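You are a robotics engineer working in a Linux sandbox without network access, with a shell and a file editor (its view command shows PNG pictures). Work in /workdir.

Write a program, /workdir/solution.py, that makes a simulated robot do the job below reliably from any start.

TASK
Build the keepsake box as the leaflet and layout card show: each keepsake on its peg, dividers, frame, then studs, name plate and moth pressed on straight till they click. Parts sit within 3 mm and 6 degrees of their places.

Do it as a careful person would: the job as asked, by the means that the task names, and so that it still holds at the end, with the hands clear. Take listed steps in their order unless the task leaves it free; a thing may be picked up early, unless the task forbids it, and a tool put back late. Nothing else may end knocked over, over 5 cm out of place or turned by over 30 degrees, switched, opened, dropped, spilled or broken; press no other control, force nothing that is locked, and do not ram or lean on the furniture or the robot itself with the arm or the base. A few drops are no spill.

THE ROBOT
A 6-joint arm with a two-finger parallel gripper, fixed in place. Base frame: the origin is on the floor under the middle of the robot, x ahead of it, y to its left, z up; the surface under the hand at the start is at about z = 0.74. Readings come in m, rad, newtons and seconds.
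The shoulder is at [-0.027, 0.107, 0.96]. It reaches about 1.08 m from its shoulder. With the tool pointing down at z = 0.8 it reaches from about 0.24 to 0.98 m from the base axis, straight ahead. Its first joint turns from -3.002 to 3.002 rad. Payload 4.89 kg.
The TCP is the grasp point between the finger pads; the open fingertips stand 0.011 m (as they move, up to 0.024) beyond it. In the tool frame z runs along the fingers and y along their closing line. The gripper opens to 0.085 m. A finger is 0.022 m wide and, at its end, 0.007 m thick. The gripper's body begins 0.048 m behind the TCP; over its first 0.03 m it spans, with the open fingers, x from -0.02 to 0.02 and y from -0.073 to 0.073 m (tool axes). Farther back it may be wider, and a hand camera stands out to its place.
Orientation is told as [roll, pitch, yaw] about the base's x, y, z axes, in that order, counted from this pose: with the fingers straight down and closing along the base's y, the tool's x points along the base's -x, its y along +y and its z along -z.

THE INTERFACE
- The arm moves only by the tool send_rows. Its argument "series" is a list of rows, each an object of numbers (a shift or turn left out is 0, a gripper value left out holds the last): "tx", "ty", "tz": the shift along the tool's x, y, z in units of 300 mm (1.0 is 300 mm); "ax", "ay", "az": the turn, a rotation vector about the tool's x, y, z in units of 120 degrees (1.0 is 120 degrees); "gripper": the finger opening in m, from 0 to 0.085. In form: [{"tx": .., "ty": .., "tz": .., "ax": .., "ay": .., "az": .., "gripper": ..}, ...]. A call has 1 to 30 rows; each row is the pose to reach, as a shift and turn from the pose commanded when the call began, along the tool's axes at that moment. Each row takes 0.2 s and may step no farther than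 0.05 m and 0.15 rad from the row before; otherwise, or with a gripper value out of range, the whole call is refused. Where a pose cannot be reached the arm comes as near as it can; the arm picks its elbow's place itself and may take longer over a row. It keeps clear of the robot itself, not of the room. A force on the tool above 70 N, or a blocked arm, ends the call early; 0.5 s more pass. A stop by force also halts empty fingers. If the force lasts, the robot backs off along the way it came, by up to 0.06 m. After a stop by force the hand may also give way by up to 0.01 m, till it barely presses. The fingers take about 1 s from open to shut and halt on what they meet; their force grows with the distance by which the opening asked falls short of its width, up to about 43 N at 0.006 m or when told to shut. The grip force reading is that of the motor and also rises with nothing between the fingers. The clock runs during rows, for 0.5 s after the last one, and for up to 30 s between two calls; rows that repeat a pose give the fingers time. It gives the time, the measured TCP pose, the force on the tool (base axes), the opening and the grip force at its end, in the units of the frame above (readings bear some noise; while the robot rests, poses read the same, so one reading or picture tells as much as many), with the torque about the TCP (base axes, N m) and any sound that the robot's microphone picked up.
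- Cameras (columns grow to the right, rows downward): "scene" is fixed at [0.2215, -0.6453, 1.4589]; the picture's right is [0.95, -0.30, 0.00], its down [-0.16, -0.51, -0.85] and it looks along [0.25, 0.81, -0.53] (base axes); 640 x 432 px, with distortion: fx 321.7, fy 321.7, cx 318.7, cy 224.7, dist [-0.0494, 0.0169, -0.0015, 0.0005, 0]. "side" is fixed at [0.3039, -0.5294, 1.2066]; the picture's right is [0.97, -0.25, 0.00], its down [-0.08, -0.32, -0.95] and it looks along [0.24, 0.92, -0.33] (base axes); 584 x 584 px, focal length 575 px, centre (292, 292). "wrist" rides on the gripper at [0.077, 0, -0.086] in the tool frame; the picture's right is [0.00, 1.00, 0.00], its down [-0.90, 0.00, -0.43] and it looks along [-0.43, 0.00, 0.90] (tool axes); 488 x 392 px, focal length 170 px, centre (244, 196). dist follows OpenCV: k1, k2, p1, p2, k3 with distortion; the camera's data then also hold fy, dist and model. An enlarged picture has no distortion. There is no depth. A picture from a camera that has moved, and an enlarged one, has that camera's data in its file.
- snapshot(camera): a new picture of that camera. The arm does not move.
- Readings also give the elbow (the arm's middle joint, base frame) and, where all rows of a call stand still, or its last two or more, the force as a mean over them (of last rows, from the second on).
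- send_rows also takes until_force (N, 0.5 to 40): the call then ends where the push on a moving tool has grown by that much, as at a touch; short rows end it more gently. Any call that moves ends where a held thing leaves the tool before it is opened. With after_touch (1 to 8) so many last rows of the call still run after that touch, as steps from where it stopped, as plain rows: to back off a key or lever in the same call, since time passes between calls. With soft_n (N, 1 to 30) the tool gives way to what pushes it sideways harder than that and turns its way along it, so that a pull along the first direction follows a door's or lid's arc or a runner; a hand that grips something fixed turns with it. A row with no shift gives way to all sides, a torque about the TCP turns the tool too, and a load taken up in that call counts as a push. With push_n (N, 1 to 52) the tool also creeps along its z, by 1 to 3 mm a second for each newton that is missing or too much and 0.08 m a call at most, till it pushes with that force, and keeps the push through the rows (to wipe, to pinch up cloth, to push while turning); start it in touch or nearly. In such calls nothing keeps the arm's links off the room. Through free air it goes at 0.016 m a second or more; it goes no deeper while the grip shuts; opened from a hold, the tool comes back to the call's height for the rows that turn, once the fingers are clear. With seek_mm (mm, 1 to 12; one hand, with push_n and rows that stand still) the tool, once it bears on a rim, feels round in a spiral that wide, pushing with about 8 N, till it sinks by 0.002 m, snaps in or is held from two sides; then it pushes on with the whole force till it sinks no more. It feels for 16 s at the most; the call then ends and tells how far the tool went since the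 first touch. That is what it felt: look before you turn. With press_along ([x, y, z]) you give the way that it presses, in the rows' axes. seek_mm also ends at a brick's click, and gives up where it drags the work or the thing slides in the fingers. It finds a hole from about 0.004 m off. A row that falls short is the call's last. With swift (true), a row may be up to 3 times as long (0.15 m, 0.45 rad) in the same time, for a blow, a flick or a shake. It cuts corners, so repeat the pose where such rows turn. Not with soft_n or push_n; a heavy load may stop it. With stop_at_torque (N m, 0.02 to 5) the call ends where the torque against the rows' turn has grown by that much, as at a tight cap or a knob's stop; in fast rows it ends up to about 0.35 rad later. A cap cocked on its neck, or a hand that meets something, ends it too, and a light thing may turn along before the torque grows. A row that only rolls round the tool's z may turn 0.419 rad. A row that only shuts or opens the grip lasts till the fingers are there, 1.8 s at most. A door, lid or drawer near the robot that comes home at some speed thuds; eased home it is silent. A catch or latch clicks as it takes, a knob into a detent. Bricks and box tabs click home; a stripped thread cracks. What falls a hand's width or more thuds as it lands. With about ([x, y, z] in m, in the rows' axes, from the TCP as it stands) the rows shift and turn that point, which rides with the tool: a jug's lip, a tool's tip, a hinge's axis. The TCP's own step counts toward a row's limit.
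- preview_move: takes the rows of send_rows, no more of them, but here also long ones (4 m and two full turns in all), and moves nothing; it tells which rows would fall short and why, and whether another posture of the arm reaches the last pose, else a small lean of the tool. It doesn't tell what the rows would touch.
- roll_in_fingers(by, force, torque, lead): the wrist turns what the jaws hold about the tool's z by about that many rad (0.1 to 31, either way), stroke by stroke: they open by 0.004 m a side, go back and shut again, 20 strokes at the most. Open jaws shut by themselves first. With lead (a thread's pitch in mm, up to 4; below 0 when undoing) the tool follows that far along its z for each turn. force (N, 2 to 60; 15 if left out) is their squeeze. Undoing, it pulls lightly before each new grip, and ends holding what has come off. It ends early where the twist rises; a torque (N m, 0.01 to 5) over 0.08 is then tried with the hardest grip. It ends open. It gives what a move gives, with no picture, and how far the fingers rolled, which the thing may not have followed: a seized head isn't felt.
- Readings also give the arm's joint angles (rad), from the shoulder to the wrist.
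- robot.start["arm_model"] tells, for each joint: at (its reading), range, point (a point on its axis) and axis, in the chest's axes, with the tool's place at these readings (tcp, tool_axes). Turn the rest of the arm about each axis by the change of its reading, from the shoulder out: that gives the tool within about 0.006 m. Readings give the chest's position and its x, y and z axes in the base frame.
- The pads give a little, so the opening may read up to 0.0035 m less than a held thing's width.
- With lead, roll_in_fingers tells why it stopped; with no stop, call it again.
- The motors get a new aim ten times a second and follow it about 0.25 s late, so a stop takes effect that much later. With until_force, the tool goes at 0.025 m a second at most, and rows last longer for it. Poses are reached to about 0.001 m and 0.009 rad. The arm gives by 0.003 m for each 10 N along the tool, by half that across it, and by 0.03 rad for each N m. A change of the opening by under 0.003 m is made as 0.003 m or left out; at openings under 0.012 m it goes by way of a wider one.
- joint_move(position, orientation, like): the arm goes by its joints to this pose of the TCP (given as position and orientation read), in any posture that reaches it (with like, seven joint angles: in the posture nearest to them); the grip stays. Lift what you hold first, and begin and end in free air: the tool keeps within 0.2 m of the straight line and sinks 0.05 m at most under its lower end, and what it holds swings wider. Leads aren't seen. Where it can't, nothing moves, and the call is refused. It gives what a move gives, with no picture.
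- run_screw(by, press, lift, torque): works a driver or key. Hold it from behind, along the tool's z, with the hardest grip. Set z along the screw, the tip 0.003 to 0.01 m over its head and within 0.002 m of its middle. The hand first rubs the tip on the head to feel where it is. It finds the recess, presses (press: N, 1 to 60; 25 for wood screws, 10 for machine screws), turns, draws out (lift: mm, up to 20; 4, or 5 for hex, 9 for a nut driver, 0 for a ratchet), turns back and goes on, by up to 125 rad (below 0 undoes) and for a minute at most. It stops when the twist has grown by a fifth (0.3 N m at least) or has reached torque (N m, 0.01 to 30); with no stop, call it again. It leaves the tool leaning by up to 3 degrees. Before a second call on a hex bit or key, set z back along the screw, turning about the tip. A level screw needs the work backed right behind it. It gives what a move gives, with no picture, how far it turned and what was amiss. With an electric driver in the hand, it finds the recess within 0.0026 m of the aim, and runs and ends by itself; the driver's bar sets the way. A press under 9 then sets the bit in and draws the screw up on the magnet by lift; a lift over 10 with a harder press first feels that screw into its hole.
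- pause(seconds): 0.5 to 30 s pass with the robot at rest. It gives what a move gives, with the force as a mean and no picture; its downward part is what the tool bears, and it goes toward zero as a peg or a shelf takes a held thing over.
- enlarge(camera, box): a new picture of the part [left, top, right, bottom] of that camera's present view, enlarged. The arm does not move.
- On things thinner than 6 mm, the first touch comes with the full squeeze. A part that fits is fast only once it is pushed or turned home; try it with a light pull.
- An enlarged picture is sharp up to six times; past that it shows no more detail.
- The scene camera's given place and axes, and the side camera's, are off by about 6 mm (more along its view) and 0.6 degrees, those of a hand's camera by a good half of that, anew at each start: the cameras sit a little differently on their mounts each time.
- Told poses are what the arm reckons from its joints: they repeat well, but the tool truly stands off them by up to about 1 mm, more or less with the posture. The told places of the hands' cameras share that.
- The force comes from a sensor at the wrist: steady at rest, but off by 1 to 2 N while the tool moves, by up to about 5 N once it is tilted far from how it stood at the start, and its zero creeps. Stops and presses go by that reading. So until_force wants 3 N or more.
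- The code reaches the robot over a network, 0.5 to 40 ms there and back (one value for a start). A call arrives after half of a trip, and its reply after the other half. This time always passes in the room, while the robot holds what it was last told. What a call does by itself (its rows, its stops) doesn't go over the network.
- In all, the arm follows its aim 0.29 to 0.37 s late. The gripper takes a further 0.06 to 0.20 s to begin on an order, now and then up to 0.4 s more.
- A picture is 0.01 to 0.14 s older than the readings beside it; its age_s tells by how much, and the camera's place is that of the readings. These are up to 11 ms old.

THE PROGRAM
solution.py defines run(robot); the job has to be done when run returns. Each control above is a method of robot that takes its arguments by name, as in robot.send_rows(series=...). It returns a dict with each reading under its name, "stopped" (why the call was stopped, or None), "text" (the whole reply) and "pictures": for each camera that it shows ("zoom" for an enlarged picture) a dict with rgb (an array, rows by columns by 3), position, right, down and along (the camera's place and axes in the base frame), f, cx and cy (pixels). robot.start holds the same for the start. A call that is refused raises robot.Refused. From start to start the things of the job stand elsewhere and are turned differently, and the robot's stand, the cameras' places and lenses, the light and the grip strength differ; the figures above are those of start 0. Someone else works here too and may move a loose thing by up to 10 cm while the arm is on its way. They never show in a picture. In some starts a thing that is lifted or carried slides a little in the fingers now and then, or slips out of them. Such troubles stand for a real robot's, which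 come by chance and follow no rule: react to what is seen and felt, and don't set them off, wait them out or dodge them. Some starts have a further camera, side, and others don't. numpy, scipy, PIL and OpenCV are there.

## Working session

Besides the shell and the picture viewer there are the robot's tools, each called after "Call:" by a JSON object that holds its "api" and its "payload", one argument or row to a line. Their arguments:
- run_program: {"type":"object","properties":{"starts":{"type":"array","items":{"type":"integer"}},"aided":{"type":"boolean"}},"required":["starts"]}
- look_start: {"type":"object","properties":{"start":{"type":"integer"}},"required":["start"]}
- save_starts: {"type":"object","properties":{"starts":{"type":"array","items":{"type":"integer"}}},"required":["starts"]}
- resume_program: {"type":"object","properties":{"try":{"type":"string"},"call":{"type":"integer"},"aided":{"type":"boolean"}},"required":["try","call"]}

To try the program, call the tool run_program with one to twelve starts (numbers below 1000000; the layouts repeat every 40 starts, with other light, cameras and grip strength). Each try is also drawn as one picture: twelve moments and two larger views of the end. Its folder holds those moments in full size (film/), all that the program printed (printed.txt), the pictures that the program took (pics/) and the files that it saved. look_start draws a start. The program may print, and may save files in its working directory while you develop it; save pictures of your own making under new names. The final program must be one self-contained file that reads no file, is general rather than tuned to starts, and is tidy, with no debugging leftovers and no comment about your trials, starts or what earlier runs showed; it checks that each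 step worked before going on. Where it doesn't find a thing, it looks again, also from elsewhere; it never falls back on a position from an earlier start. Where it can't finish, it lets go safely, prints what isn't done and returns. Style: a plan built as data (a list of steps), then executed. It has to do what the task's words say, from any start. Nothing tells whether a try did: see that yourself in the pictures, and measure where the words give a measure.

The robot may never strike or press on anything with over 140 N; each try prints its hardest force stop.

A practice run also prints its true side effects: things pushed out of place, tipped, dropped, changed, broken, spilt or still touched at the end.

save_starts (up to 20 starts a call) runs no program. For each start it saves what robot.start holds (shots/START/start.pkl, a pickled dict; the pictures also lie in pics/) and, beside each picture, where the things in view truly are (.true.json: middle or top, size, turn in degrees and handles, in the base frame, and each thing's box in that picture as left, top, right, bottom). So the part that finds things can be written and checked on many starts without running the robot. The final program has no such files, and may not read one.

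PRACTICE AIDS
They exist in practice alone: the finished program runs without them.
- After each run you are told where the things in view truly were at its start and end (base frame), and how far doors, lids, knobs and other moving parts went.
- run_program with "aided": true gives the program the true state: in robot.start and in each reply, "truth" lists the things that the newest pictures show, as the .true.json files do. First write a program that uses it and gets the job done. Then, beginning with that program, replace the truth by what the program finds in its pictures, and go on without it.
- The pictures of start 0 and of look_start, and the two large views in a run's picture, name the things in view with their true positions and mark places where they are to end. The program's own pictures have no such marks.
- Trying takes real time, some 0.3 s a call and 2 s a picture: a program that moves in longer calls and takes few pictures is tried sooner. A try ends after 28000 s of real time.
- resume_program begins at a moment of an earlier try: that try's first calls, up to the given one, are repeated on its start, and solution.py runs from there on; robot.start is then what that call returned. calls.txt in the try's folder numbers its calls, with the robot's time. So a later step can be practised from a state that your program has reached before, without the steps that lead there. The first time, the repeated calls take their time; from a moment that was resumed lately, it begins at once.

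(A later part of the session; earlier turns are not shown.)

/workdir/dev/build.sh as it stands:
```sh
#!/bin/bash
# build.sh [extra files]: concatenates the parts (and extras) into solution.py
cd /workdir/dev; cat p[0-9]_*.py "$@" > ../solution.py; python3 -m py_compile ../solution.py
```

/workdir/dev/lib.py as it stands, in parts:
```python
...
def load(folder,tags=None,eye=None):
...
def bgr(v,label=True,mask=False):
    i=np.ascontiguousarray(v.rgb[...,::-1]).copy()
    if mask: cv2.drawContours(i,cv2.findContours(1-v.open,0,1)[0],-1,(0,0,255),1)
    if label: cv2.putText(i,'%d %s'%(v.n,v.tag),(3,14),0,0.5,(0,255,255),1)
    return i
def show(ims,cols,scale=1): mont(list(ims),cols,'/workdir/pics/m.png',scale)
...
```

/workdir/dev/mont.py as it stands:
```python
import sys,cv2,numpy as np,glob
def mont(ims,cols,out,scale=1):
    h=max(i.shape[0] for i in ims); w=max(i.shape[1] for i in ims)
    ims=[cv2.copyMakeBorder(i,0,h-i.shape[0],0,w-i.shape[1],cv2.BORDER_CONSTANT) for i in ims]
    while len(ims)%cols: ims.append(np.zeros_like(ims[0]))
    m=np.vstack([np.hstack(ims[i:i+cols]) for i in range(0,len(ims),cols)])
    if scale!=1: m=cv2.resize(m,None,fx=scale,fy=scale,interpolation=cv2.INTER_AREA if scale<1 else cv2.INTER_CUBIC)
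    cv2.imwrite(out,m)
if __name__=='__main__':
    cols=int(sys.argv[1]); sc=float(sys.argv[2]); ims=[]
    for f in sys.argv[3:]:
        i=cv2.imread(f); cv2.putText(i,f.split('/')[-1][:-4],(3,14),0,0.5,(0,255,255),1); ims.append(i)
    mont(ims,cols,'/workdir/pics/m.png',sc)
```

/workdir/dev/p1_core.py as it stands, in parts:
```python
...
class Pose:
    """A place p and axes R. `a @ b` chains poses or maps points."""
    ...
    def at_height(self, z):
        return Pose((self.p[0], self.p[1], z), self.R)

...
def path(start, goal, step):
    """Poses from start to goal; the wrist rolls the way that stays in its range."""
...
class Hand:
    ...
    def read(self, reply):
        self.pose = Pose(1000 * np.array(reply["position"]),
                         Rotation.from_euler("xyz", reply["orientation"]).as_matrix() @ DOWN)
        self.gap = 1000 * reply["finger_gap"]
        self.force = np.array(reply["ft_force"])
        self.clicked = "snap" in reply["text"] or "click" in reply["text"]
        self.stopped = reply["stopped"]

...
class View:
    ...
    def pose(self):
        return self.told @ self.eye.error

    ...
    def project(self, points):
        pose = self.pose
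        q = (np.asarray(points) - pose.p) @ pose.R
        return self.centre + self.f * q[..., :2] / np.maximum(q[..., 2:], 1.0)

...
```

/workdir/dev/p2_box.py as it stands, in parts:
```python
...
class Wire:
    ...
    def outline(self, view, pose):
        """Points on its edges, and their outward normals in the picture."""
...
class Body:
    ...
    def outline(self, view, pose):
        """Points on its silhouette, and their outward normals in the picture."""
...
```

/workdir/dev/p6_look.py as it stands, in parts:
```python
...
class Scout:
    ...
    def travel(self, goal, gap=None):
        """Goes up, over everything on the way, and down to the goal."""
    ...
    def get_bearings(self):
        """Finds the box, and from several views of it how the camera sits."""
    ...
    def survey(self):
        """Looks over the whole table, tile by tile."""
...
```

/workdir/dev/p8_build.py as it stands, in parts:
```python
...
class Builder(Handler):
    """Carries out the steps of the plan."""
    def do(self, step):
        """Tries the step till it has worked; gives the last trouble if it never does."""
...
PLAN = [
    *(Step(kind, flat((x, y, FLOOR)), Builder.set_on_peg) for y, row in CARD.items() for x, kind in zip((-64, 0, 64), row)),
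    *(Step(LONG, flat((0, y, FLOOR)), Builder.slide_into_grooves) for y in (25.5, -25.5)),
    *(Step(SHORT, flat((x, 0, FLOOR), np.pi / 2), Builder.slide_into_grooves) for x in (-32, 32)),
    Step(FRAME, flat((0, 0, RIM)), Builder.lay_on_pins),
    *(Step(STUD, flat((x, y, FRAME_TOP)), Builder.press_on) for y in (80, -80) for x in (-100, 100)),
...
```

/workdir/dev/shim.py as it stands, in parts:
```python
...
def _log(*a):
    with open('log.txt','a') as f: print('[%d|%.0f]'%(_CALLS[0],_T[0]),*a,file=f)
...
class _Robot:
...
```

```bash
cd /workdir; cut -c1-170 runs/018_start2/log.txt | head -50; echo ...; cut -c1-200 runs/018_start2/log.txt | awk '/STEP long/{f=1} f' | grep -v search_rack | head -90
```

```text
[4|4]    fit v1 find_box<get_bearings BOX_RIM share 0.94 d(tool) [ 0.21 -2.6  -1.95] dyaw 0.20
[18|26]    fit v2 calibrate<get_bearings BOX_RIM share 0.95 d(tool) [ 0.2  -0.73 -2.39] dyaw 0.01
[18|26]    fit v3 calibrate<get_bearings BOX_RIM share 0.93 d(tool) [-2.04  0.29 -2.42] dyaw -0.01
[18|26]    fit v4 calibrate<get_bearings BOX_RIM share 0.91 d(tool) [-1.33  0.36 -1.71] dyaw 0.03
[18|26]    fit v5 calibrate<get_bearings BOX_RIM share 0.94 d(tool) [ 0.37 -0.39 -2.17] dyaw 0.01
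[18|26]    fit v6 calibrate<get_bearings BOX_RIM share 0.95 d(tool) [ 1.23  1.35 -2.18] dyaw -0.03
[18|26]    fit v7 calibrate<get_bearings BOX_RIM share 0.91 d(tool) [ 2.13  1.14 -2.18] dyaw 0.05
[18|26]    fit v8 calibrate<get_bearings BOX_RIM share 0.94 d(tool) [ 0.69 -0.74 -2.34] dyaw 0.03
[20|29] box [583.05 512.72 740.13] -44.953798088048046 [-0.99 -0.24  2.24]
[44|48] survey 15 blobs 2 boards True ['frame']
[44|48] == STEP reel [-64.  51.   6.] real 35
[47|53]    fit v27 recognise<search_table REEL share 0.69 d(tool) [3.05 0.08 0.01] dyaw 0.00
[47|53]    fit v27 recognise<search_table ACORN share 0.35 d(tool) [1.46 1.69 0.01] dyaw 0.00
[47|53]    fit v27 recognise<search_table BOBBIN share 0.45 d(tool) [-1.9   0.53 -0.01] dyaw 0.00
[47|53]    fit v27 recognise<search_table PLATE share 0.03 d(tool) [0.03 0.71 0.  ] dyaw 0.15
[47|53]   found [598.11 296.49 740.13] yaw -148.6 up 1.00
[47|53]   grip cost 0.0 [ 0.  0. 25.] lean 0 rock 0 play 12 seat True
[49|57]    fit v28 measure<pick REEL share 0.20 d(tool) [ 0.03 -0.02  0.  ] dyaw 0.00
[49|57] !! TROUBLE in pick it is no longer where it was seen
[49|57]    recover
[50|59]    look_round
[55|63]    fit v31 recognise<search_table REEL share 0.79 d(tool) [ 2.92 -0.03 -0.01] dyaw 0.00
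[55|63]    fit v31 recognise<search_table ACORN share 0.33 d(tool) [-1.68  0.81  0.01] dyaw 0.00
[55|63]    fit v31 recognise<search_table BOBBIN share 0.39 d(tool) [-2.12  0.09  0.  ] dyaw 0.00
[55|63]    fit v31 recognise<search_table PLATE share 0.03 d(tool) [0.01 0.27 0.  ] dyaw -1.05
[55|63]   found [682.74 265.96 740.13] yaw -154.2 up 1.00
[55|63]   grip cost 0.0 [ 0.  0. 25.] lean 0 rock 0 play 12 seat True
[57|67]    fit v32 measure<pick REEL share 0.57 d(tool) [ 0.09 -0.24 -0.  ] dyaw 0.00
[61|74]    rows 8 {'until_force': 5} z 765.0 gap 36.8 F [-0.2  0.5  0. ]  
[62|74]    fit v33 measure<pick REEL share 0.56 d(tool) [-0.05  0.07  0.  ] dyaw 0.00
[64|75]    fit v34 measure<pick REEL share 0.86 d(tool) [0.15 0.1  0.  ] dyaw 0.00
[65|76]   held gap 23.9 [ 0.1   0.1  25.07] nominal [ 0.  0. 25.]
[68|82]    fit v35 check_hold<aim_at_tip REEL share 0.90 d(tool) [ 0.    0.   -0.13] dyaw 0.00
[69|82]    fit v36 aim_at_tip<thread_on PEG share 0.97 d(tool) [-0.01 -0.    0.  ] dyaw 0.00
[73|88]    rows 5 {'until_force': 7} z 771.1 gap 23.9 F [0.  0.4 0.3] stopped in row 5: the force on the tool changed by as much as was asked; the commanded pose now lies
[73|88]   lower -> -0.1
[76|91]    fit v37 measure<confirm REEL share 0.71 d(tool) [-0.31  0.15  0.  ] dyaw 0.00
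[76|91]    -> None [-64.14  51.32   6.  ]
[76|91] == STEP thimble [ 0. 51.  6.] real 68
[80|94]    fit v39 recognise<search_table THIMBLE share 0.91 d(tool) [2.15 0.92 0.01] dyaw 0.00
[80|94]    fit v39 recognise<search_table PULL share 0.28 d(tool) [-3.41 -0.72 -0.02] dyaw 0.00
[80|94]    fit v39 recognise<search_table STUD share 0.62 d(tool) [-1.75  0.88 -0.02] dyaw 0.00
[80|94]   found [723.38 574.92 740.13] yaw 150.0 up 1.00
[80|94]   grip cost 0.0 [ 0.   0.  27.5] lean 0 rock 0 play 12 seat True
[82|97]    fit v40 measure<pick THIMBLE share 0.97 d(tool) [-0.05  0.22 -0.  ] dyaw 0.00
[85|102]    rows 8 {'until_force': 5} z 767.7 gap 30.0 F [-0.3  0.1  0.3]  
[86|102]    fit v41 measure<pick THIMBLE share 0.90 d(tool) [ 0.05 -0.16  0.  ] dyaw 0.00
[88|104]    fit v42 measure<pick THIMBLE share 0.92 d(tool) [ 0.29 -0.07  0.  ] dyaw 0.00
[89|105]   held gap 18.1 [ 0.35 -0.07 27.57] nominal [ 0.   0.  27.5]
[92|109]    fit v43 check_hold<aim_at_tip THIMBLE share 0.90 d(tool) [-0.    0.    0.18] dyaw 0.00
...
[273|345] == STEP long divider [ 0.  25.5  6. ] real 295
[276|349]   found [840.62 399.71 745.13] yaw -44.9 up 1.00
[276|349]   grip cost 2.7 [32.   0.  42.5] lean 0 rock 0 play 9 seat True
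[278|352]    fit v103 measure<pick LONG share 0.83 d(tool) [0.5  0.17 0.  ] dyaw 0.01
[281|357]    rows 5 {'until_force': 5} z 787.9 gap 12.0 F [-0.6  0.2  0.4]  
[282|357]    fit v104 measure<pick LONG share 0.84 d(tool) [-0.   -0.13  0.  ] dyaw 0.00
[284|359]   held gap 2.8 [32.   0.  42.5] nominal [32.   0.  42.5]
[287|364]    fit v105 aim_at_box<slide_into_grooves LONG share 0.78 d(tool) [ 0.   -0.22  0.  ] dyaw -0.02
[287|364]    fit v105 aim_at_box<slide_into_grooves BOX_RIM share 0.78 d(tool) [0.13 0.4  0.06] dyaw 0.05
[291|371]    rows 9 {'until_force': 5} z 788.9 gap 2.8 F [-0.2  0.5  1. ] stopped in row 9: the force on the tool changed by as much as was asked; the commanded pose now lies on the row's line, as far
[291|371]   lower -> 0.2
[294|374]    fit v106 measure<confirm LONG share 0.78 d(tool) [-0.89  0.55  0.  ] dyaw 0.05
[294|374]    -> None [ 0.73 26.45  6.  ]
[294|374] == STEP long divider [  0.  -25.5   6. ] real 323
[296|377]   found [890.23 449.12 745.13] yaw -45.0 up 1.00
[296|377]   grip cost 6.0 [-40.04   0.    42.11] lean 20 rock 0 play 9 seat True
[298|381]    fit v108 measure<pick LONG share 0.85 d(tool) [-0.29 -0.02  0.11] dyaw 0.02
[302|388]    rows 6 {'until_force': 5} z 786.3 gap 12.5 F [-0.3  0.3  1.3]  
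[303|388]    fit v109 measure<pick LONG share 0.86 d(tool) [ 0.12  0.2  -0.04] dyaw -0.00
[305|390]    rows 3 {} z 807.2 gap 0.0 F [0.1 0.7 0.8] stopped in row 3: the held thing left the tool; the commanded pose is now the measured one 
[305|390] !! TROUBLE in pick a move was stopped: stopped in row 3: the held thing left the tool; the commanded pose is now the measured one
[305|390]    recover
[306|392]    look_round
[310|397]   found [889.66 449.39 745.13] yaw -44.7 up 1.00
[310|397]   grip cost 6.0 [-40.04   0.    42.11] lean 20 rock 0 play 9 seat True
[312|401]    fit v112 measure<pick LONG share 0.87 d(tool) [-0.49  0.26  0.18] dyaw 0.04
[316|407]    rows 5 {'until_force': 5} z 787.2 gap 12.5 F [0.4 0.  0.6]  
[317|407]    fit v113 measure<pick LONG share 0.88 d(tool) [ 0.12  0.25 -0.04] dyaw -0.02
[319|410]   held gap 2.8 [-23.22   0.    53.26] nominal [-23.22   0.    53.26]
[322|415]    fit v114 aim_at_box<slide_into_grooves LONG share 0.89 d(tool) [-0.56 -0.14  0.2 ] dyaw -0.03
[322|415]    fit v114 aim_at_box<slide_into_grooves BOX_RIM share 0.84 d(tool) [ 0.19  0.8  -0.05] dyaw -0.02
[326|422]    rows 9 {'until_force': 5} z 787.9 gap 2.8 F [0.1 0.5 1.9] stopped in row 9: the force on the tool changed by as much as was asked; the commanded pose now lies on the row's line, as far al
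[326|422]   lower -> -0.2
[329|425]    fit v115 measure<confirm LONG share 0.68 d(tool) [ 0.95  0.36 -0.35] dyaw -0.06
[329|425]    -> None [ -1.22 -24.34   6.  ]
[329|425] == STEP short divider [-32.   0.   6.] real 364
[331|429]   found [815.73 375.16 745.13] yaw -44.9 up 1.00
[331|429]   grip cost 0.0 [ 0.   0.  42.5] lean 0 rock 0 play 9 seat True
[333|432]    fit v117 measure<pick SHORT share 0.77 d(tool) [-0.69  0.09 -0.  ] dyaw 0.03
[337|438]    rows 5 {'until_force': 5} z 787.4 gap 11.6 F [0.5 0.2 0. ]  
[338|438]    fit v118 measure<pick SHORT share 0.79 d(tool) [-0.12  0.03  0.  ] dyaw -0.03
[340|441]   held gap 2.8 [ 0.   0.  42.5] nominal [ 0.   0.  42.5]
[343|446]    fit v119 aim_at_box<slide_into_grooves SHORT share 0.78 d(tool) [-0.51  0.23 -0.  ] dyaw 0.02
[343|446]    fit v119 aim_at_box<slide_into_grooves BOX_RIM share 0.89 d(tool) [-1.25  0.44  0.13] dyaw -0.01
[347|453]    rows 9 {'until_force': 5} z 788.3 gap 2.8 F [-0.7 -0.2  0.6] stopped in row 9: the force on the tool changed by as much as was asked; the commanded pose now lies on the row's line, as far
[347|453]   lower -> -0.3
[350|456]    fit v120 measure<confirm SHORT share 0.84 d(tool) [ 0.68  0.35 -0.  ] dyaw 0.05
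[350|456]    -> None [-32.78   0.58   6.  ]
[350|456] == STEP short divider [32.  0.  6.] real 389
[352|459]   found [865.2  424.12 745.13] yaw -45.0 up 1.00
[352|459]   grip cost 0.0 [ 0.   0.  42.5] lean 0 rock 0 play 9 seat True
[354|463]    fit v122 measure<pick SHORT share 0.81 d(tool) [-0.37  0.48 -0.  ] dyaw 0.03
[358|469]    rows 5 {'until_force': 5} z 787.3 gap 11.6 F [ 0.   0.1 -0.1]  
[359|469]    fit v123 measure<pick SHORT share 0.84 d(tool) [ 0.05 -0.11 -0.  ] dyaw -0.01
[361|471]   held gap 2.8 [ 0.   0.  42.5] nominal [ 0.   0.  42.5]
[363|474]    rows 15 {} z 851.6 gap 0.0 F [ 0.3  0.4 -0.6] stopped in row 5: the held thing left the tool; the commanded pose is now the measured one 
[363|474] !! TROUBLE in travel a move was stopped: stopped in row 5: the held thing left the tool; the commanded pose is now the measured one
[363|474]    recover
[364|475]    look_round
[392|501] survey 7 blobs 2 boards True ['frame']
[394|505] !! TROUBLE in find it was not found
[394|505]    recover
[395|506]    look_round
[423|531] survey 7 blobs 2 boards True ['frame']
[425|536] !! TROUBLE in find it was not found
[425|536]    recover
[426|537]    look_round
[454|562] survey 7 blobs 2 boards True ['frame']
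[456|566] !! TROUBLE in find it was not found
[456|566]    recover
[457|568]    look_round
[485|592] survey 7 blobs 2 boards True ['frame']
[487|597] !! TROUBLE in find it was not found
[487|597]    recover
[488|598]    look_round
[516|623] survey 7 blobs 2 boards True ['frame']
[518|627] !! TROUBLE in find it was not found
[518|627]    recover
[519|629]    look_round
[521|630]    -> it was not found [-32.78   0.58   6.  ]
[521|630] END real 510
```

View /workdir/runs/018_start2/film.png

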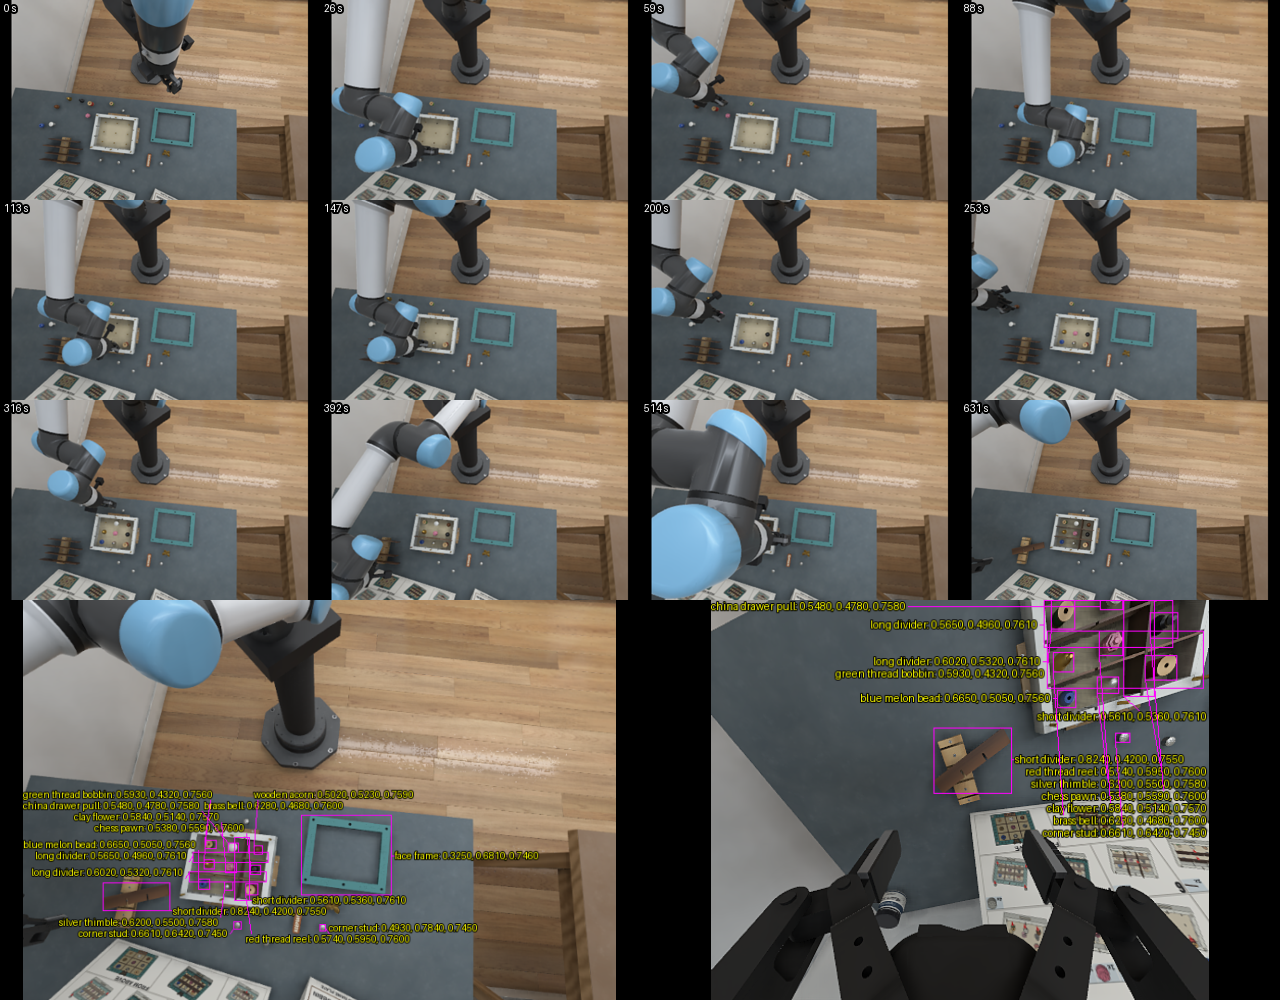

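```bash
cd /workdir/dev
cat > t_goon.py <<'E'
    _find=Builder.find
    def run(robot):
        b=Builder(_Robot(robot)); b.get_bearings(); b.survey()
        def find(s,kind):
            try: return _find(s,kind)
            except Trouble: raise KeyError
        Builder.find=find
        for step in PLAN:
            try: b.do(step)
            except KeyError: print('SKIP',step.kind.name); _log('SKIP')
            except Trouble as e: print('ABORT',e); break
        b.travel(b.hand.aim.at_height(b.bench.z+250)); _log('END real %.0f'%(_time.time()-_t0))
E
./build.sh shim.py t_goon.py && echo ok
```

```text
ok
```

Call:
{"api": "run_program", "payload": {
  "starts": [0,1,3,4,5,6]
}}

```text
start 0: the program ran to its end; ended at 848 s after 637 calls; force stops 0; side effects: sb frame is still touched; picture: runs/019_start0/film.png
truly, at the start (base frame, m): long divider middle [0.805, 0.364, 0.76], turned -45.0 degrees; short divider middle [0.781, 0.34, 0.76], turned -45.0 degrees; long divider middle [0.855, 0.414, 0.76], turned -45.0 degrees; short divider middle [0.83, 0.389, 0.76], turned -45.0 degrees; red thread reel middle [0.786, 0.106, 0.754], turned -2.0 degrees; silver thimble middle [0.763, 0.28, 0.752], turned -10.0 degrees; blue melon bead middle [0.617, 0.189, 0.75], turned 100.0 degrees; chess pawn middle [0.56, 0.285, 0.755], turned -172.0 degrees; clay flower middle [0.701, 0.268, 0.751], turned -169.0 degrees; brass bell middle [0.656, 0.348, 0.754], turned -34.0 degrees; wooden acorn middle [0.696, 0.596, 0.754], turned -41.0 degrees; china drawer pull middle [0.796, 0.171, 0.752], turned -158.0 degrees; green thread bobbin middle [0.694, 0.126, 0.75], turned -178.0 degrees; face frame middle [0.27, 0.699, 0.746], turned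 54.0 degrees; corner stud middle [0.366, 0.842, 0.745], turned 40.0 degrees; corner stud middle [0.741, 0.538, 0.745], turned 121.0 degrees
truly, at the end (base frame, m): long divider middle [0.566, 0.496, 0.761], turned -45.0 degrees; short divider middle [0.525, 0.501, 0.761], turned 45.0 degrees; long divider middle [0.53, 0.46, 0.761], turned -45.0 degrees; short divider middle [0.571, 0.455, 0.761], turned 45.0 degrees; red thread reel middle [0.393, 0.575, 0.754], turned 20.0 degrees; silver thimble middle [0.585, 0.514, 0.758], turned 5.0 degrees; blue melon bead middle [0.63, 0.469, 0.756], turned 133.0 degrees; chess pawn middle [0.503, 0.523, 0.76], turned -139.0 degrees; clay flower middle [0.548, 0.478, 0.757], turned -154.0 degrees; brass bell middle [0.594, 0.433, 0.76], turned -72.0 degrees; wooden acorn middle [0.467, 0.487, 0.759], turned -32.0 degrees; china drawer pull middle [0.513, 0.442, 0.758], turned -131.0 degrees; green thread bobbin middle [0.558, 0.397, 0.756], turned -144.0 degrees; face frame middle [0.544, 0.473, 0.971], turned -45.0 degrees; corner stud middle [0.366, 0.842, 0.745], turned 40.0 degrees; corner stud middle [0.636, 0.637, 0.745], turned -133.0 degrees
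reel: it does not go on
reel: it does not go on
reel: it does not go on
reel: it does not go on
reel: it does not go on
reel: it does not go on
bead: it is no longer where it was seen
long divider: it is not between the fingers
frame: it does not go down over the pins
ABORT there is no free place on the table

start 1: the program ran to its end; ended at 524 s after 419 calls; force stops 0; side effects: sb long1 is still touched; picture: runs/019_start1/film.png
truly, at the start (base frame, m): long divider middle [0.876, 0.223, 0.76], turned -45.0 degrees; short divider middle [0.851, 0.198, 0.76], turned -45.0 degrees; long divider middle [0.926, 0.272, 0.76], turned -45.0 degrees; short divider middle [0.901, 0.247, 0.76], turned -45.0 degrees; red thread reel middle [0.899, -0.004, 0.754], turned -26.0 degrees; silver thimble middle [0.837, 0.078, 0.752], turned 82.0 degrees; blue melon bead middle [0.849, -0.036, 0.75], turned -42.0 degrees; chess pawn middle [0.601, 0.141, 0.755], turned -23.0 degrees; clay flower middle [0.799, -0.01, 0.751], turned -59.0 degrees; brass bell middle [0.726, 0.149, 0.754], turned 149.0 degrees; wooden acorn middle [0.681, 0.111, 0.754], turned -108.0 degrees; china drawer pull middle [0.742, 0.22, 0.752], turned 95.0 degrees; green thread bobbin middle [0.788, 0.058, 0.75], turned 155.0 degrees; face frame middle [0.347, 0.595, 0.746], turned -18.0 degrees; corner stud middle [0.594, 0.552, 0.745], turned -115.0 degrees; corner stud middle [0.526, 0.536, 0.745], turned -147.0 degrees
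truly, at the end (base frame, m): long divider middle [0.876, 0.223, 0.76], turned -45.0 degrees; short divider middle [0.851, 0.198, 0.76], turned -45.0 degrees; long divider middle [0.739, 0.11, 0.963], turned 0.0 degrees; short divider middle [0.736, 0.109, 0.755], turned 0.0 degrees; red thread reel middle [0.61, 0.417, 0.76], turned 35.0 degrees; silver thimble middle [0.656, 0.372, 0.758], turned 114.0 degrees; blue melon bead middle [0.701, 0.327, 0.756], turned 18.0 degrees; chess pawn middle [0.574, 0.381, 0.76], turned 26.0 degrees; clay flower middle [0.62, 0.336, 0.757], turned -39.0 degrees; brass bell middle [0.665, 0.291, 0.76], turned 139.0 degrees; wooden acorn middle [0.527, 0.339, 0.76], turned -52.0 degrees; china drawer pull middle [0.584, 0.3, 0.758], turned 125.0 degrees; green thread bobbin middle [0.629, 0.255, 0.756], turned -163.0 degrees; face frame middle [0.347, 0.595, 0.746], turned -18.0 degrees; corner stud middle [0.594, 0.552, 0.745], turned -115.0 degrees; corner stud middle [0.526, 0.536, 0.745], turned -147.0 degrees
SKIP long divider
SKIP long divider
short divider: it does not go into its grooves
short divider: it does not go into its grooves
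ABORT something is in the way on the table

start 3: the program ran to its end; ended at 534 s after 410 calls; force stops 0; side effects: sb frame is still touched; picture: runs/019_start3/film.png
truly, at the start (base frame, m): long divider middle [0.876, 0.293, 0.76], turned -45.0 degrees; short divider middle [0.851, 0.269, 0.76], turned -45.0 degrees; long divider middle [0.926, 0.343, 0.76], turned -45.0 degrees; short divider middle [0.901, 0.318, 0.76], turned -45.0 degrees; red thread reel middle [0.856, 0.104, 0.754], turned -33.0 degrees; silver thimble middle [0.735, 0.248, 0.752], turned -71.0 degrees; blue melon bead middle [0.643, 0.203, 0.75], turned 45.0 degrees; chess pawn middle [0.811, 0.405, 0.755], turned -53.0 degrees; clay flower middle [0.83, 0.166, 0.751], turned 134.0 degrees; brass bell middle [0.723, 0.138, 0.754], turned 12.0 degrees; wooden acorn middle [0.551, 0.256, 0.754], turned -87.0 degrees; china drawer pull middle [0.822, 0.48, 0.752], turned -111.0 degrees; green thread bobbin middle [0.698, 0.216, 0.75], turned 17.0 degrees; face frame middle [0.356, 0.638, 0.746], turned 135.0 degrees; corner stud middle [0.422, 0.433, 0.745], turned -141.0 degrees; corner stud middle [0.529, 0.771, 0.745], turned -45.0 degrees
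truly, at the end (base frame, m): long divider middle [0.637, 0.424, 0.761], turned -45.0 degrees; short divider middle [0.596, 0.429, 0.761], turned 45.0 degrees; long divider middle [0.601, 0.388, 0.761], turned -45.0 degrees; short divider middle [0.642, 0.383, 0.761], turned 45.0 degrees; red thread reel middle [0.609, 0.487, 0.76], turned 10.0 degrees; silver thimble middle [0.655, 0.443, 0.757], turned -44.0 degrees; blue melon bead middle [0.701, 0.397, 0.756], turned 81.0 degrees; chess pawn middle [0.573, 0.452, 0.76], turned -20.0 degrees; clay flower middle [0.62, 0.407, 0.757], turned 166.0 degrees; brass bell middle [0.664, 0.361, 0.76], turned -9.0 degrees; wooden acorn middle [0.537, 0.416, 0.759], turned -52.0 degrees; china drawer pull middle [0.583, 0.37, 0.758], turned -105.0 degrees; green thread bobbin middle [0.629, 0.325, 0.756], turned 44.0 degrees; face frame middle [0.613, 0.404, 0.971], turned -45.0 degrees; corner stud middle [0.422, 0.433, 0.745], turned -141.0 degrees; corner stud middle [0.529, 0.771, 0.745], turned -45.0 degrees
frame: it does not go down over the pins
ABORT there is no free place on the table

start 4: the program ran to its end; ended at 585 s after 470 calls; force stops 0; side effects: sb frame is still touched; picture: runs/019_start4/film.png
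truly, at the start (base frame, m): long divider middle [0.841, 0.4, 0.76], turned -45.0 degrees; short divider middle [0.816, 0.375, 0.76], turned -45.0 degrees; long divider middle [0.89, 0.449, 0.76], turned -45.0 degrees; short divider middle [0.865, 0.425, 0.76], turned -45.0 degrees; red thread reel middle [0.969, 0.45, 0.754], turned -36.0 degrees; silver thimble middle [0.797, 0.204, 0.752], turned 55.0 degrees; blue melon bead middle [0.564, 0.297, 0.75], turned -34.0 degrees; chess pawn middle [0.535, 0.326, 0.755], turned -44.0 degrees; clay flower middle [0.877, 0.263, 0.751], turned 92.0 degrees; brass bell middle [1.005, 0.417, 0.754], turned 51.0 degrees; wooden acorn middle [0.676, 0.34, 0.754], turned -79.0 degrees; china drawer pull middle [0.718, 0.259, 0.752], turned 158.0 degrees; green thread bobbin middle [0.744, 0.333, 0.75], turned 117.0 degrees; face frame middle [0.385, 0.642, 0.746], turned 51.0 degrees; corner stud middle [0.469, 0.824, 0.745], turned 81.0 degrees; corner stud middle [0.447, 0.462, 0.745], turned 3.0 degrees
truly, at the end (base frame, m): long divider middle [0.602, 0.531, 0.761], turned -45.0 degrees; short divider middle [0.561, 0.536, 0.761], turned 45.0 degrees; long divider middle [0.566, 0.495, 0.761], turned -45.0 degrees; short divider middle [0.606, 0.49, 0.761], turned 45.0 degrees; red thread reel middle [0.969, 0.45, 0.754], turned -36.0 degrees; silver thimble middle [0.62, 0.549, 0.757], turned 75.0 degrees; blue melon bead middle [0.666, 0.504, 0.756], turned 15.0 degrees; chess pawn middle [0.538, 0.559, 0.76], turned -21.0 degrees; clay flower middle [0.584, 0.512, 0.757], turned 120.0 degrees; brass bell middle [0.629, 0.468, 0.76], turned -22.0 degrees; wooden acorn middle [0.502, 0.523, 0.759], turned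 -46.0 degrees; china drawer pull middle [0.548, 0.477, 0.758], turned 173.0 degrees; green thread bobbin middle [0.582, 0.429, 0.759], turned 122.0 degrees; face frame middle [0.581, 0.513, 0.97], turned -45.0 degrees; corner stud middle [0.469, 0.824, 0.745], turned 81.0 degrees; corner stud middle [0.447, 0.462, 0.745], turned 3.0 degrees
SKIP reel
bobbin: it is not seen in its place
SKIP bobbin
frame: it does not go down over the pins
ABORT there is no free place on the table

start 5: the program ran to its end; ended at 556 s after 453 calls; force stops 0; side effects: sb frame is still touched; picture: runs/019_start5/film.png
truly, at the start (base frame, m): long divider middle [0.735, 0.364, 0.76], turned -45.0 degrees; short divider middle [0.71, 0.339, 0.76], turned -45.0 degrees; long divider middle [0.784, 0.414, 0.76], turned -45.0 degrees; short divider middle [0.759, 0.389, 0.76], turned -45.0 degrees; red thread reel middle [0.862, 0.439, 0.754], turned 30.0 degrees; silver thimble middle [0.567, 0.355, 0.752], turned 30.0 degrees; blue melon bead middle [0.749, 0.172, 0.75], turned -159.0 degrees; chess pawn middle [0.57, 0.286, 0.755], turned -100.0 degrees; clay flower middle [0.612, 0.219, 0.751], turned -146.0 degrees; brass bell middle [0.459, 0.289, 0.754], turned -105.0 degrees; wooden acorn middle [0.684, 0.522, 0.754], turned -85.0 degrees; china drawer pull middle [0.676, 0.297, 0.752], turned 38.0 degrees; green thread bobbin middle [0.613, 0.382, 0.75], turned -147.0 degrees; face frame middle [0.168, 0.707, 0.746], turned 145.0 degrees; corner stud middle [0.475, 0.661, 0.745], turned -123.0 degrees; corner stud middle [0.608, 0.601, 0.745], turned 81.0 degrees
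truly, at the end (base frame, m): long divider middle [0.735, 0.364, 0.76], turned -45.0 degrees; short divider middle [0.71, 0.339, 0.76], turned -45.0 degrees; long divider middle [0.784, 0.414, 0.76], turned -45.0 degrees; short divider middle [0.454, 0.499, 0.761], turned 45.0 degrees; red thread reel middle [0.468, 0.558, 0.76], turned 54.0 degrees; silver thimble middle [0.513, 0.513, 0.758], turned 94.0 degrees; blue melon bead middle [0.559, 0.468, 0.756], turned -121.0 degrees; chess pawn middle [0.432, 0.522, 0.76], turned -78.0 degrees; clay flower middle [0.478, 0.477, 0.757], turned -128.0 degrees; brass bell middle [0.522, 0.431, 0.76], turned -145.0 degrees; wooden acorn middle [0.392, 0.482, 0.763], turned -77.0 degrees; china drawer pull middle [0.441, 0.441, 0.758], turned 46.0 degrees; green thread bobbin middle [0.486, 0.396, 0.756], turned -139.0 degrees; face frame middle [0.475, 0.476, 0.971], turned -45.0 degrees; corner stud middle [0.475, 0.661, 0.745], turned -123.0 degrees; corner stud middle [0.608, 0.601, 0.745], turned 81.0 degrees
acorn: it is no longer where it was seen
SKIP long divider
SKIP long divider
SKIP short divider
frame: it does not go down over the pins
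ABORT there is no free place on the table

start 6: the program ran to its end; ended at 671 s after 550 calls; force stops 0; side effects: sb frame is still touched; picture: runs/019_start6/film.png
truly, at the start (base frame, m): long divider middle [0.911, 0.329, 0.76], turned -45.0 degrees; short divider middle [0.887, 0.304, 0.76], turned -45.0 degrees; long divider middle [0.961, 0.378, 0.76], turned -45.0 degrees; short divider middle [0.936, 0.354, 0.76], turned -45.0 degrees; red thread reel middle [0.766, 0.192, 0.754], turned -61.0 degrees; silver thimble middle [0.835, 0.244, 0.752], turned -37.0 degrees; blue melon bead middle [0.817, 0.302, 0.75], turned -124.0 degrees; chess pawn middle [0.816, 0.159, 0.755], turned -178.0 degrees; clay flower middle [0.606, 0.272, 0.751], turned -84.0 degrees; brass bell middle [0.713, 0.226, 0.754], turned -151.0 degrees; wooden acorn middle [0.843, 0.12, 0.754], turned -113.0 degrees; china drawer pull middle [0.513, 0.403, 0.752], turned 28.0 degrees; green thread bobbin middle [0.854, 0.425, 0.75], turned 134.0 degrees; face frame middle [0.371, 0.656, 0.746], turned 143.0 degrees; corner stud middle [0.578, 0.567, 0.745], turned 170.0 degrees; corner stud middle [0.65, 0.63, 0.745], turned -129.0 degrees
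truly, at the end (base frame, m): long divider middle [0.672, 0.46, 0.761], turned -45.0 degrees; short divider middle [0.632, 0.464, 0.761], turned 45.0 degrees; long divider middle [0.961, 0.378, 0.76], turned -45.0 degrees; short divider middle [0.677, 0.42, 0.761], turned 45.0 degrees; red thread reel middle [0.645, 0.523, 0.76], turned -2.0 degrees; silver thimble middle [0.69, 0.479, 0.758], turned -8.0 degrees; blue melon bead middle [0.735, 0.433, 0.756], turned -89.0 degrees; chess pawn middle [0.608, 0.487, 0.76], turned -116.0 degrees; clay flower middle [0.654, 0.442, 0.757], turned -67.0 degrees; brass bell middle [0.7, 0.397, 0.76], turned -174.0 degrees; wooden acorn middle [0.573, 0.451, 0.759], turned -64.0 degrees; china drawer pull middle [0.619, 0.406, 0.758], turned 20.0 degrees; green thread bobbin middle [0.664, 0.361, 0.756], turned 136.0 degrees; face frame middle [0.65, 0.439, 0.965], turned -45.0 degrees; corner stud middle [0.578, 0.567, 0.745], turned 170.0 degrees; corner stud middle [0.65, 0.63, 0.745], turned -129.0 degrees
reel: it does not go on
reel: it does not go on
long divider: a move was stopped: stopped in row 3: the held thing left the tool; the commanded pose is now the measured one
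long divider: what the fingers closed on is 12 mm wide
long divider: what the fingers closed on is 12 mm wide
long divider: what the fingers closed on is 12 mm wide
long divider: what the fingers closed on is 12 mm wide
long divider: what the fingers closed on is 12 mm wide
long divider: what the fingers closed on is 12 mm wide
frame: it does not go down over the pins
ABORT there is no free place on the table
```

```bash
cd /workdir; cat > dev/lg.sh <<'E'
#!/bin/bash
# lg.sh run start from-pattern lines
grep -v "search_rack\|recognise\|calibrate" /workdir/runs/$1_start$2/log.txt | awk -v p="$3" '$0~p{f=1} f' | sed -e 's/the force on the tool changed.*/FORCE/' -e 's/; the commanded pose.*//' -e 's/stopped in //' -e 's/  */ /g' | cut -c1-150 | head -${4:-30}
E
chmod +x dev/lg.sh; dev/lg.sh 019 3 "STEP frame" 16; dev/lg.sh 019 0 "STEP reel" 22; dev/lg.sh 019 4 "STEP bobbin" 18;  dev/lg.sh 019 5 "STEP acorn" 26; dev/lg.sh 019 6 "STEP long divider .*-25" 22; grep -h "held thing" runs/019*/log.txt | grep rows | cut -c1-90;  grep -h "END" runs/019*/log.txt
```

```text
[390|502] == STEP frame [ 0. 0. 37.5] real 456
[392|505] fit v136 search_frame<find FRAME share 0.64 d(tool) [ 0.78 -0.04 0. ] dyaw 0.31
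[392|505] found [356.12 636.99 739.2 ] yaw -44.7 up 1.00
[392|505] grip cost 0.0 [ 0. 80. 25.] lean 0 rock 0 play 14 seat True
[394|508] fit v137 measure<pick FRAME share 0.44 d(tool) [-0.44 0.26 0. ] dyaw -0.01
[397|514] rows 8 {'until_force': 5} z 764.1 gap 36.1 F [-0.1 -0.2 0.6] 
[398|514] fit v138 measure<pick FRAME share 0.46 d(tool) [0.01 0.19 0. ] dyaw 0.02
[400|516] held gap 22.0 [ 0. 80. 25.] nominal [ 0. 80. 25.]
[404|524] fit v139 aim_at_box<lay_on_pins FRAME share 0.57 d(tool) [0.07 0.11 0. ] dyaw -0.13
[404|524] fit v139 aim_at_box<lay_on_pins BOX_RIM share 0.84 d(tool) [ 0.03 -4.55 -3.74] dyaw 0.07
[408|530] rows 7 {'until_force': 10} z 821.3 gap 22.0 F [0.4 0.3 0.9] row 5: FORCE
[408|530] lower -> 19.6
[408|530] recover
[409|532] set_aside
[409|532] !! TROUBLE in set_aside there is no free place on the table
[410|534] END real 486
[44|47] == STEP reel [-64. 51. 6.] real 41
[47|54] found [786.16 106.4 739.73] yaw -169.6 up 1.00
[47|54] grip cost 0.0 [ 0. 0. 25.] lean 0 rock 0 play 12 seat True
[49|58] fit v28 measure<pick REEL share 0.64 d(tool) [-0.19 -0.09 0. ] dyaw 0.00
[53|64] rows 8 {'until_force': 5} z 764.2 gap 35.6 F [-0.2 -0.1 0. ] 
[54|64] fit v29 measure<pick REEL share 0.61 d(tool) [-1.83 -0.11 0.01] dyaw 0.00
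[56|66] fit v30 measure<pick REEL share 0.47 d(tool) [-0.44 -0.21 0. ] dyaw 0.00
[57|67] held gap 23.9 [-2.27 -0.21 24.47] nominal [ 0. 0. 25.]
[61|75] fit v31 check_hold<aim_at_tip REEL share 0.61 d(tool) [-0. 0. -0.11] dyaw 0.00
[62|75] fit v32 aim_at_tip<thread_on PEG share 0.48 d(tool) [2.55 0.03 0.01] dyaw 0.00
[66|81] rows 5 {'until_force': 7} z 779.3 gap 23.9 F [-0.1 0. 0.3] row 5: FORCE
[66|81] lower -> 9.1
[68|83] rows 4 {'until_force': 7} z 779.2 gap 23.9 F [0.2 0. 0.5] row 4: FORCE
[68|83] lower -> 9.0
[70|85] rows 4 {'until_force': 7} z 778.8 gap 23.9 F [0. 0. 0.2] row 4: FORCE
[70|85] lower -> 8.6
[72|88] rows 4 {'until_force': 7} z 779.0 gap 23.9 F [-0.4 -0.8 0.3] row 4: FORCE
[72|88] lower -> 8.8
[74|90] rows 4 {'until_force': 7} z 778.8 gap 23.9 F [-0.3 -0.3 0.4] row 4: FORCE
[74|90] lower -> 8.6
[76|93] rows 4 {'until_force': 7} z 778.7 gap 23.9 F [ 0. -1. 0.4] row 4: FORCE
[76|93] lower -> 8.5
[274|335] == STEP bobbin [ 64. -51. 6.] real 290
[298|355] survey 8 blobs 2 boards True ['frame']
[301|359] found [743.42 332.66 740.21] yaw -152.8 up 1.00
[301|359] grip cost 0.0 [ 0. 0. 25.] lean 0 rock 0 play 12 seat True
[303|365] fit v134 measure<pick BOBBIN share 0.66 d(tool) [-0.04 -0.15 -0. ] dyaw 0.00
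[307|372] rows 8 {'until_force': 5} z 765.5 gap 32.0 F [0.2 0.1 0.6] 
[308|372] fit v135 measure<pick BOBBIN share 0.52 d(tool) [-0.99 0.02 -0. ] dyaw 0.00
[310|373] fit v136 measure<pick BOBBIN share 0.47 d(tool) [-0.58 -0.84 -0. ] dyaw 0.00
[311|375] held gap 19.6 [-1.57 -0.84 25.59] nominal [ 0. 0. 25.]
[314|379] fit v137 check_hold<aim_at_tip BOBBIN share 0.50 d(tool) [-0. -0. 2.06] dyaw 0.00
[315|379] fit v138 aim_at_tip<thread_on PEG share 0.83 d(tool) [-0.05 -0.59 0. ] dyaw 0.00
[319|385] rows 5 {'until_force': 7} z 780.5 gap 19.6 F [ 0.8 -0.1 0.5] row 5: FORCE
[319|385] lower -> 6.6
[321|387] rows 4 {'until_force': 7} z 780.4 gap 19.6 F [0. 0.3 0. ] row 4: FORCE
[321|387] lower -> 6.5
[323|390] rows 4 {'until_force': 7} z 780.3 gap 19.6 F [0.4 0.4 1.2] row 4: FORCE
[323|390] lower -> 6.4
[325|392] rows 4 {'until_force': 7} z 780.1 gap 19.6 F [ 0.3 -0.1 1.1] row 4: FORCE
[206|254] == STEP acorn [-64. -51. 6.] real 232
[209|257] found [684.71 522.99 740.32] yaw 163.5 up 1.00
[209|257] grip cost 0.0 [ 0. 0. 25.] lean 0 rock 0 play 12 seat True
[211|262] fit v78 measure<pick ACORN share 0.00 d(tool) [0. 0. 0.] dyaw 0.00
[211|262] !! TROUBLE in pick it is no longer where it was seen
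[211|262] recover
[212|263] look_round
[217|268] found [646.03 569.02 740.32] yaw 137.9 up 1.00
[217|268] grip cost 0.0 [ 0. 0. 25.] lean 0 rock 0 play 12 seat True
[219|273] fit v82 measure<pick ACORN share 0.61 d(tool) [-1.14 0.27 -0.01] dyaw 0.00
[223|279] rows 8 {'until_force': 5} z 765.1 gap 33.9 F [-0.1 0. 0.2] 
[224|279] fit v83 measure<pick ACORN share 0.43 d(tool) [-1.31 0.11 -0. ] dyaw 0.00
[226|281] fit v84 measure<pick ACORN share 0.49 d(tool) [-0.39 0.34 -0. ] dyaw 0.00
[227|282] held gap 21.6 [-1.69 0.34 24.87] nominal [ 0. 0. 25.]
[230|287] fit v85 check_hold<aim_at_tip ACORN share 0.53 d(tool) [0. 0. 0.7] dyaw 0.00
[231|287] fit v86 aim_at_tip<thread_on PEG share 0.55 d(tool) [-0.09 -0.61 0. ] dyaw 0.00
[235|293] rows 5 {'until_force': 7} z 780.3 gap 21.6 F [0.3 0.1 0.3] row 4: FORCE
[235|293] lower -> 9.1
[237|296] rows 4 {'until_force': 7} z 779.4 gap 21.6 F [-0.1 0.4 0. ] row 4: FORCE
[237|296] lower -> 8.2
[239|298] rows 4 {'until_force': 7} z 779.0 gap 21.6 F [-0.4 -0.1 0.7] row 4: FORCE
[239|298] lower -> 7.8
[241|300] rows 4 {'until_force': 7} z 778.8 gap 21.6 F [-0.2 -0.1 0.7] row 4: FORCE
[241|300] lower -> 7.6
[243|303] rows 4 {'until_force': 7} z 778.1 gap 21.6 F [-0.2 -0.2 0.2] row 4: FORCE
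[243|303] lower -> 6.9
[386|477] == STEP long divider [ 0. -25.5 6. ] real 429
[388|481] found [961.1 377.54 744.63] yaw -45.0 up 1.00
[388|481] grip cost 14.5 [-58.04 0. 45.11] lean 20 rock 4 play 9 seat True
[391|484] fit v124 measure<pick LONG share 0.82 d(tool) [-0.06 0.03 0.01] dyaw -0.00
[396|489] rows 20 {'until_force': 5} z 904.0 gap 11.6 F [-0.4 0.5 -1. ] 
[397|490] rows 7 {'until_force': 5} z 901.7 gap 11.6 F [ 0. 0.2 -1. ] 
[398|490] fit v125 measure<pick LONG share 0.74 d(tool) [ 0.08 0.54 -0.03] dyaw 0.14
[400|492] !! TROUBLE in pick what the fingers closed on is 12 mm wide
[400|492] recover
[401|493] look_round
[405|498] found [960.84 377.63 744.63] yaw -45.0 up 1.00
[405|498] grip cost 14.5 [-58.04 0. 45.11] lean 20 rock 4 play 9 seat True
[408|501] fit v128 measure<pick LONG share 0.79 d(tool) [ 0.23 -0.6 -0.04] dyaw 0.02
[413|506] rows 20 {'until_force': 5} z 903.0 gap 12.0 F [ 0. 0.3 -0.5] 
[414|507] rows 7 {'until_force': 5} z 901.1 gap 12.0 F [-0.4 1. -0.9] 
[415|507] fit v129 measure<pick LONG share 0.78 d(tool) [-0.36 0.32 0.05] dyaw 0.02
[417|510] !! TROUBLE in pick what the fingers closed on is 12 mm wide
[417|510] recover
[418|511] look_round
[422|515] found [960.98 377.48 744.63] yaw -45.0 up 1.00
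[422|515] grip cost 14.5 [-58.04 0. 45.11] lean 20 rock 4 play 9 seat True
[425|518] fit v132 measure<pick LONG share 0.82 d(tool) [ 0.02 -0.15 -0. ] dyaw 0.01
[363|445]    rows 3 {} z 806.9 gap 0.0 F [-0.2  0.2  0.2] stopped in row 3: the held thing
[637|848] END real 719
[419|524] END real 463
[410|534] END real 486
[470|585] END real 523
[453|556] END real 501
[550|671] END real 578
```

```bash
cd /workdir; cat > dev/v.py <<'E'
# v.py cols scale run:start:view[,view] ...   shows views with their logged fits
exec(open('/workdir/dev/lib.py').read())
def fits(f):
    out=[]
    with open(f+'/fits.pkl','rb') as h:
        while True:
            try: out.append(pickle.load(h))
            except EOFError: return out
def shp(n):
    s=globals()[n]; return s.shape if isinstance(s,Kind) else s
if __name__=='__main__':
    ims=[]
    for a in sys.argv[3:]:
        r,s,ids=a.split(':'); raw=ids.endswith('r'); ids=[int(i) for i in ids.strip('r').split(',')]; f=glob.glob(f'/workdir/runs/{r}_start{s}*')[0] if not os.path.isdir(f'/workdir/runs/{r}_start{s}') else f'/workdir/runs/{r}_start{s}'; F=fits(f)
        for v in load(f,ids):
            im=bgr(v,mask=False); G=[q for q in F if q['v']==v.n]
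            if G and ('recognise' in G[0]['who']): G=[max(G,key=lambda q:q['share'])]
            if not raw:
                for q in G:
                    if 'rack' in q['who'] and q['share']<0.4: continue
                    try:
                        for u in v.project(Pose(q['p'],q['R'])@shp(q['shape']).outline(v,Pose(q['p'],q['R']))[0]): cv2.circle(im,tuple(np.round(u*8).astype(int)),4,(0,255,0),-1,cv2.LINE_AA,3)
                    except Exception as e: pass
            ims.append(im)
    show(ims,int(sys.argv[1]),float(sys.argv[2]))
E
python3 dev/v.py 4 1 019:3:138,139 019:0:28,29,30,31,32 019:4:135,136,137,138 019:5:83,84,85,86 019:6:125
```

```text
(no output)
```

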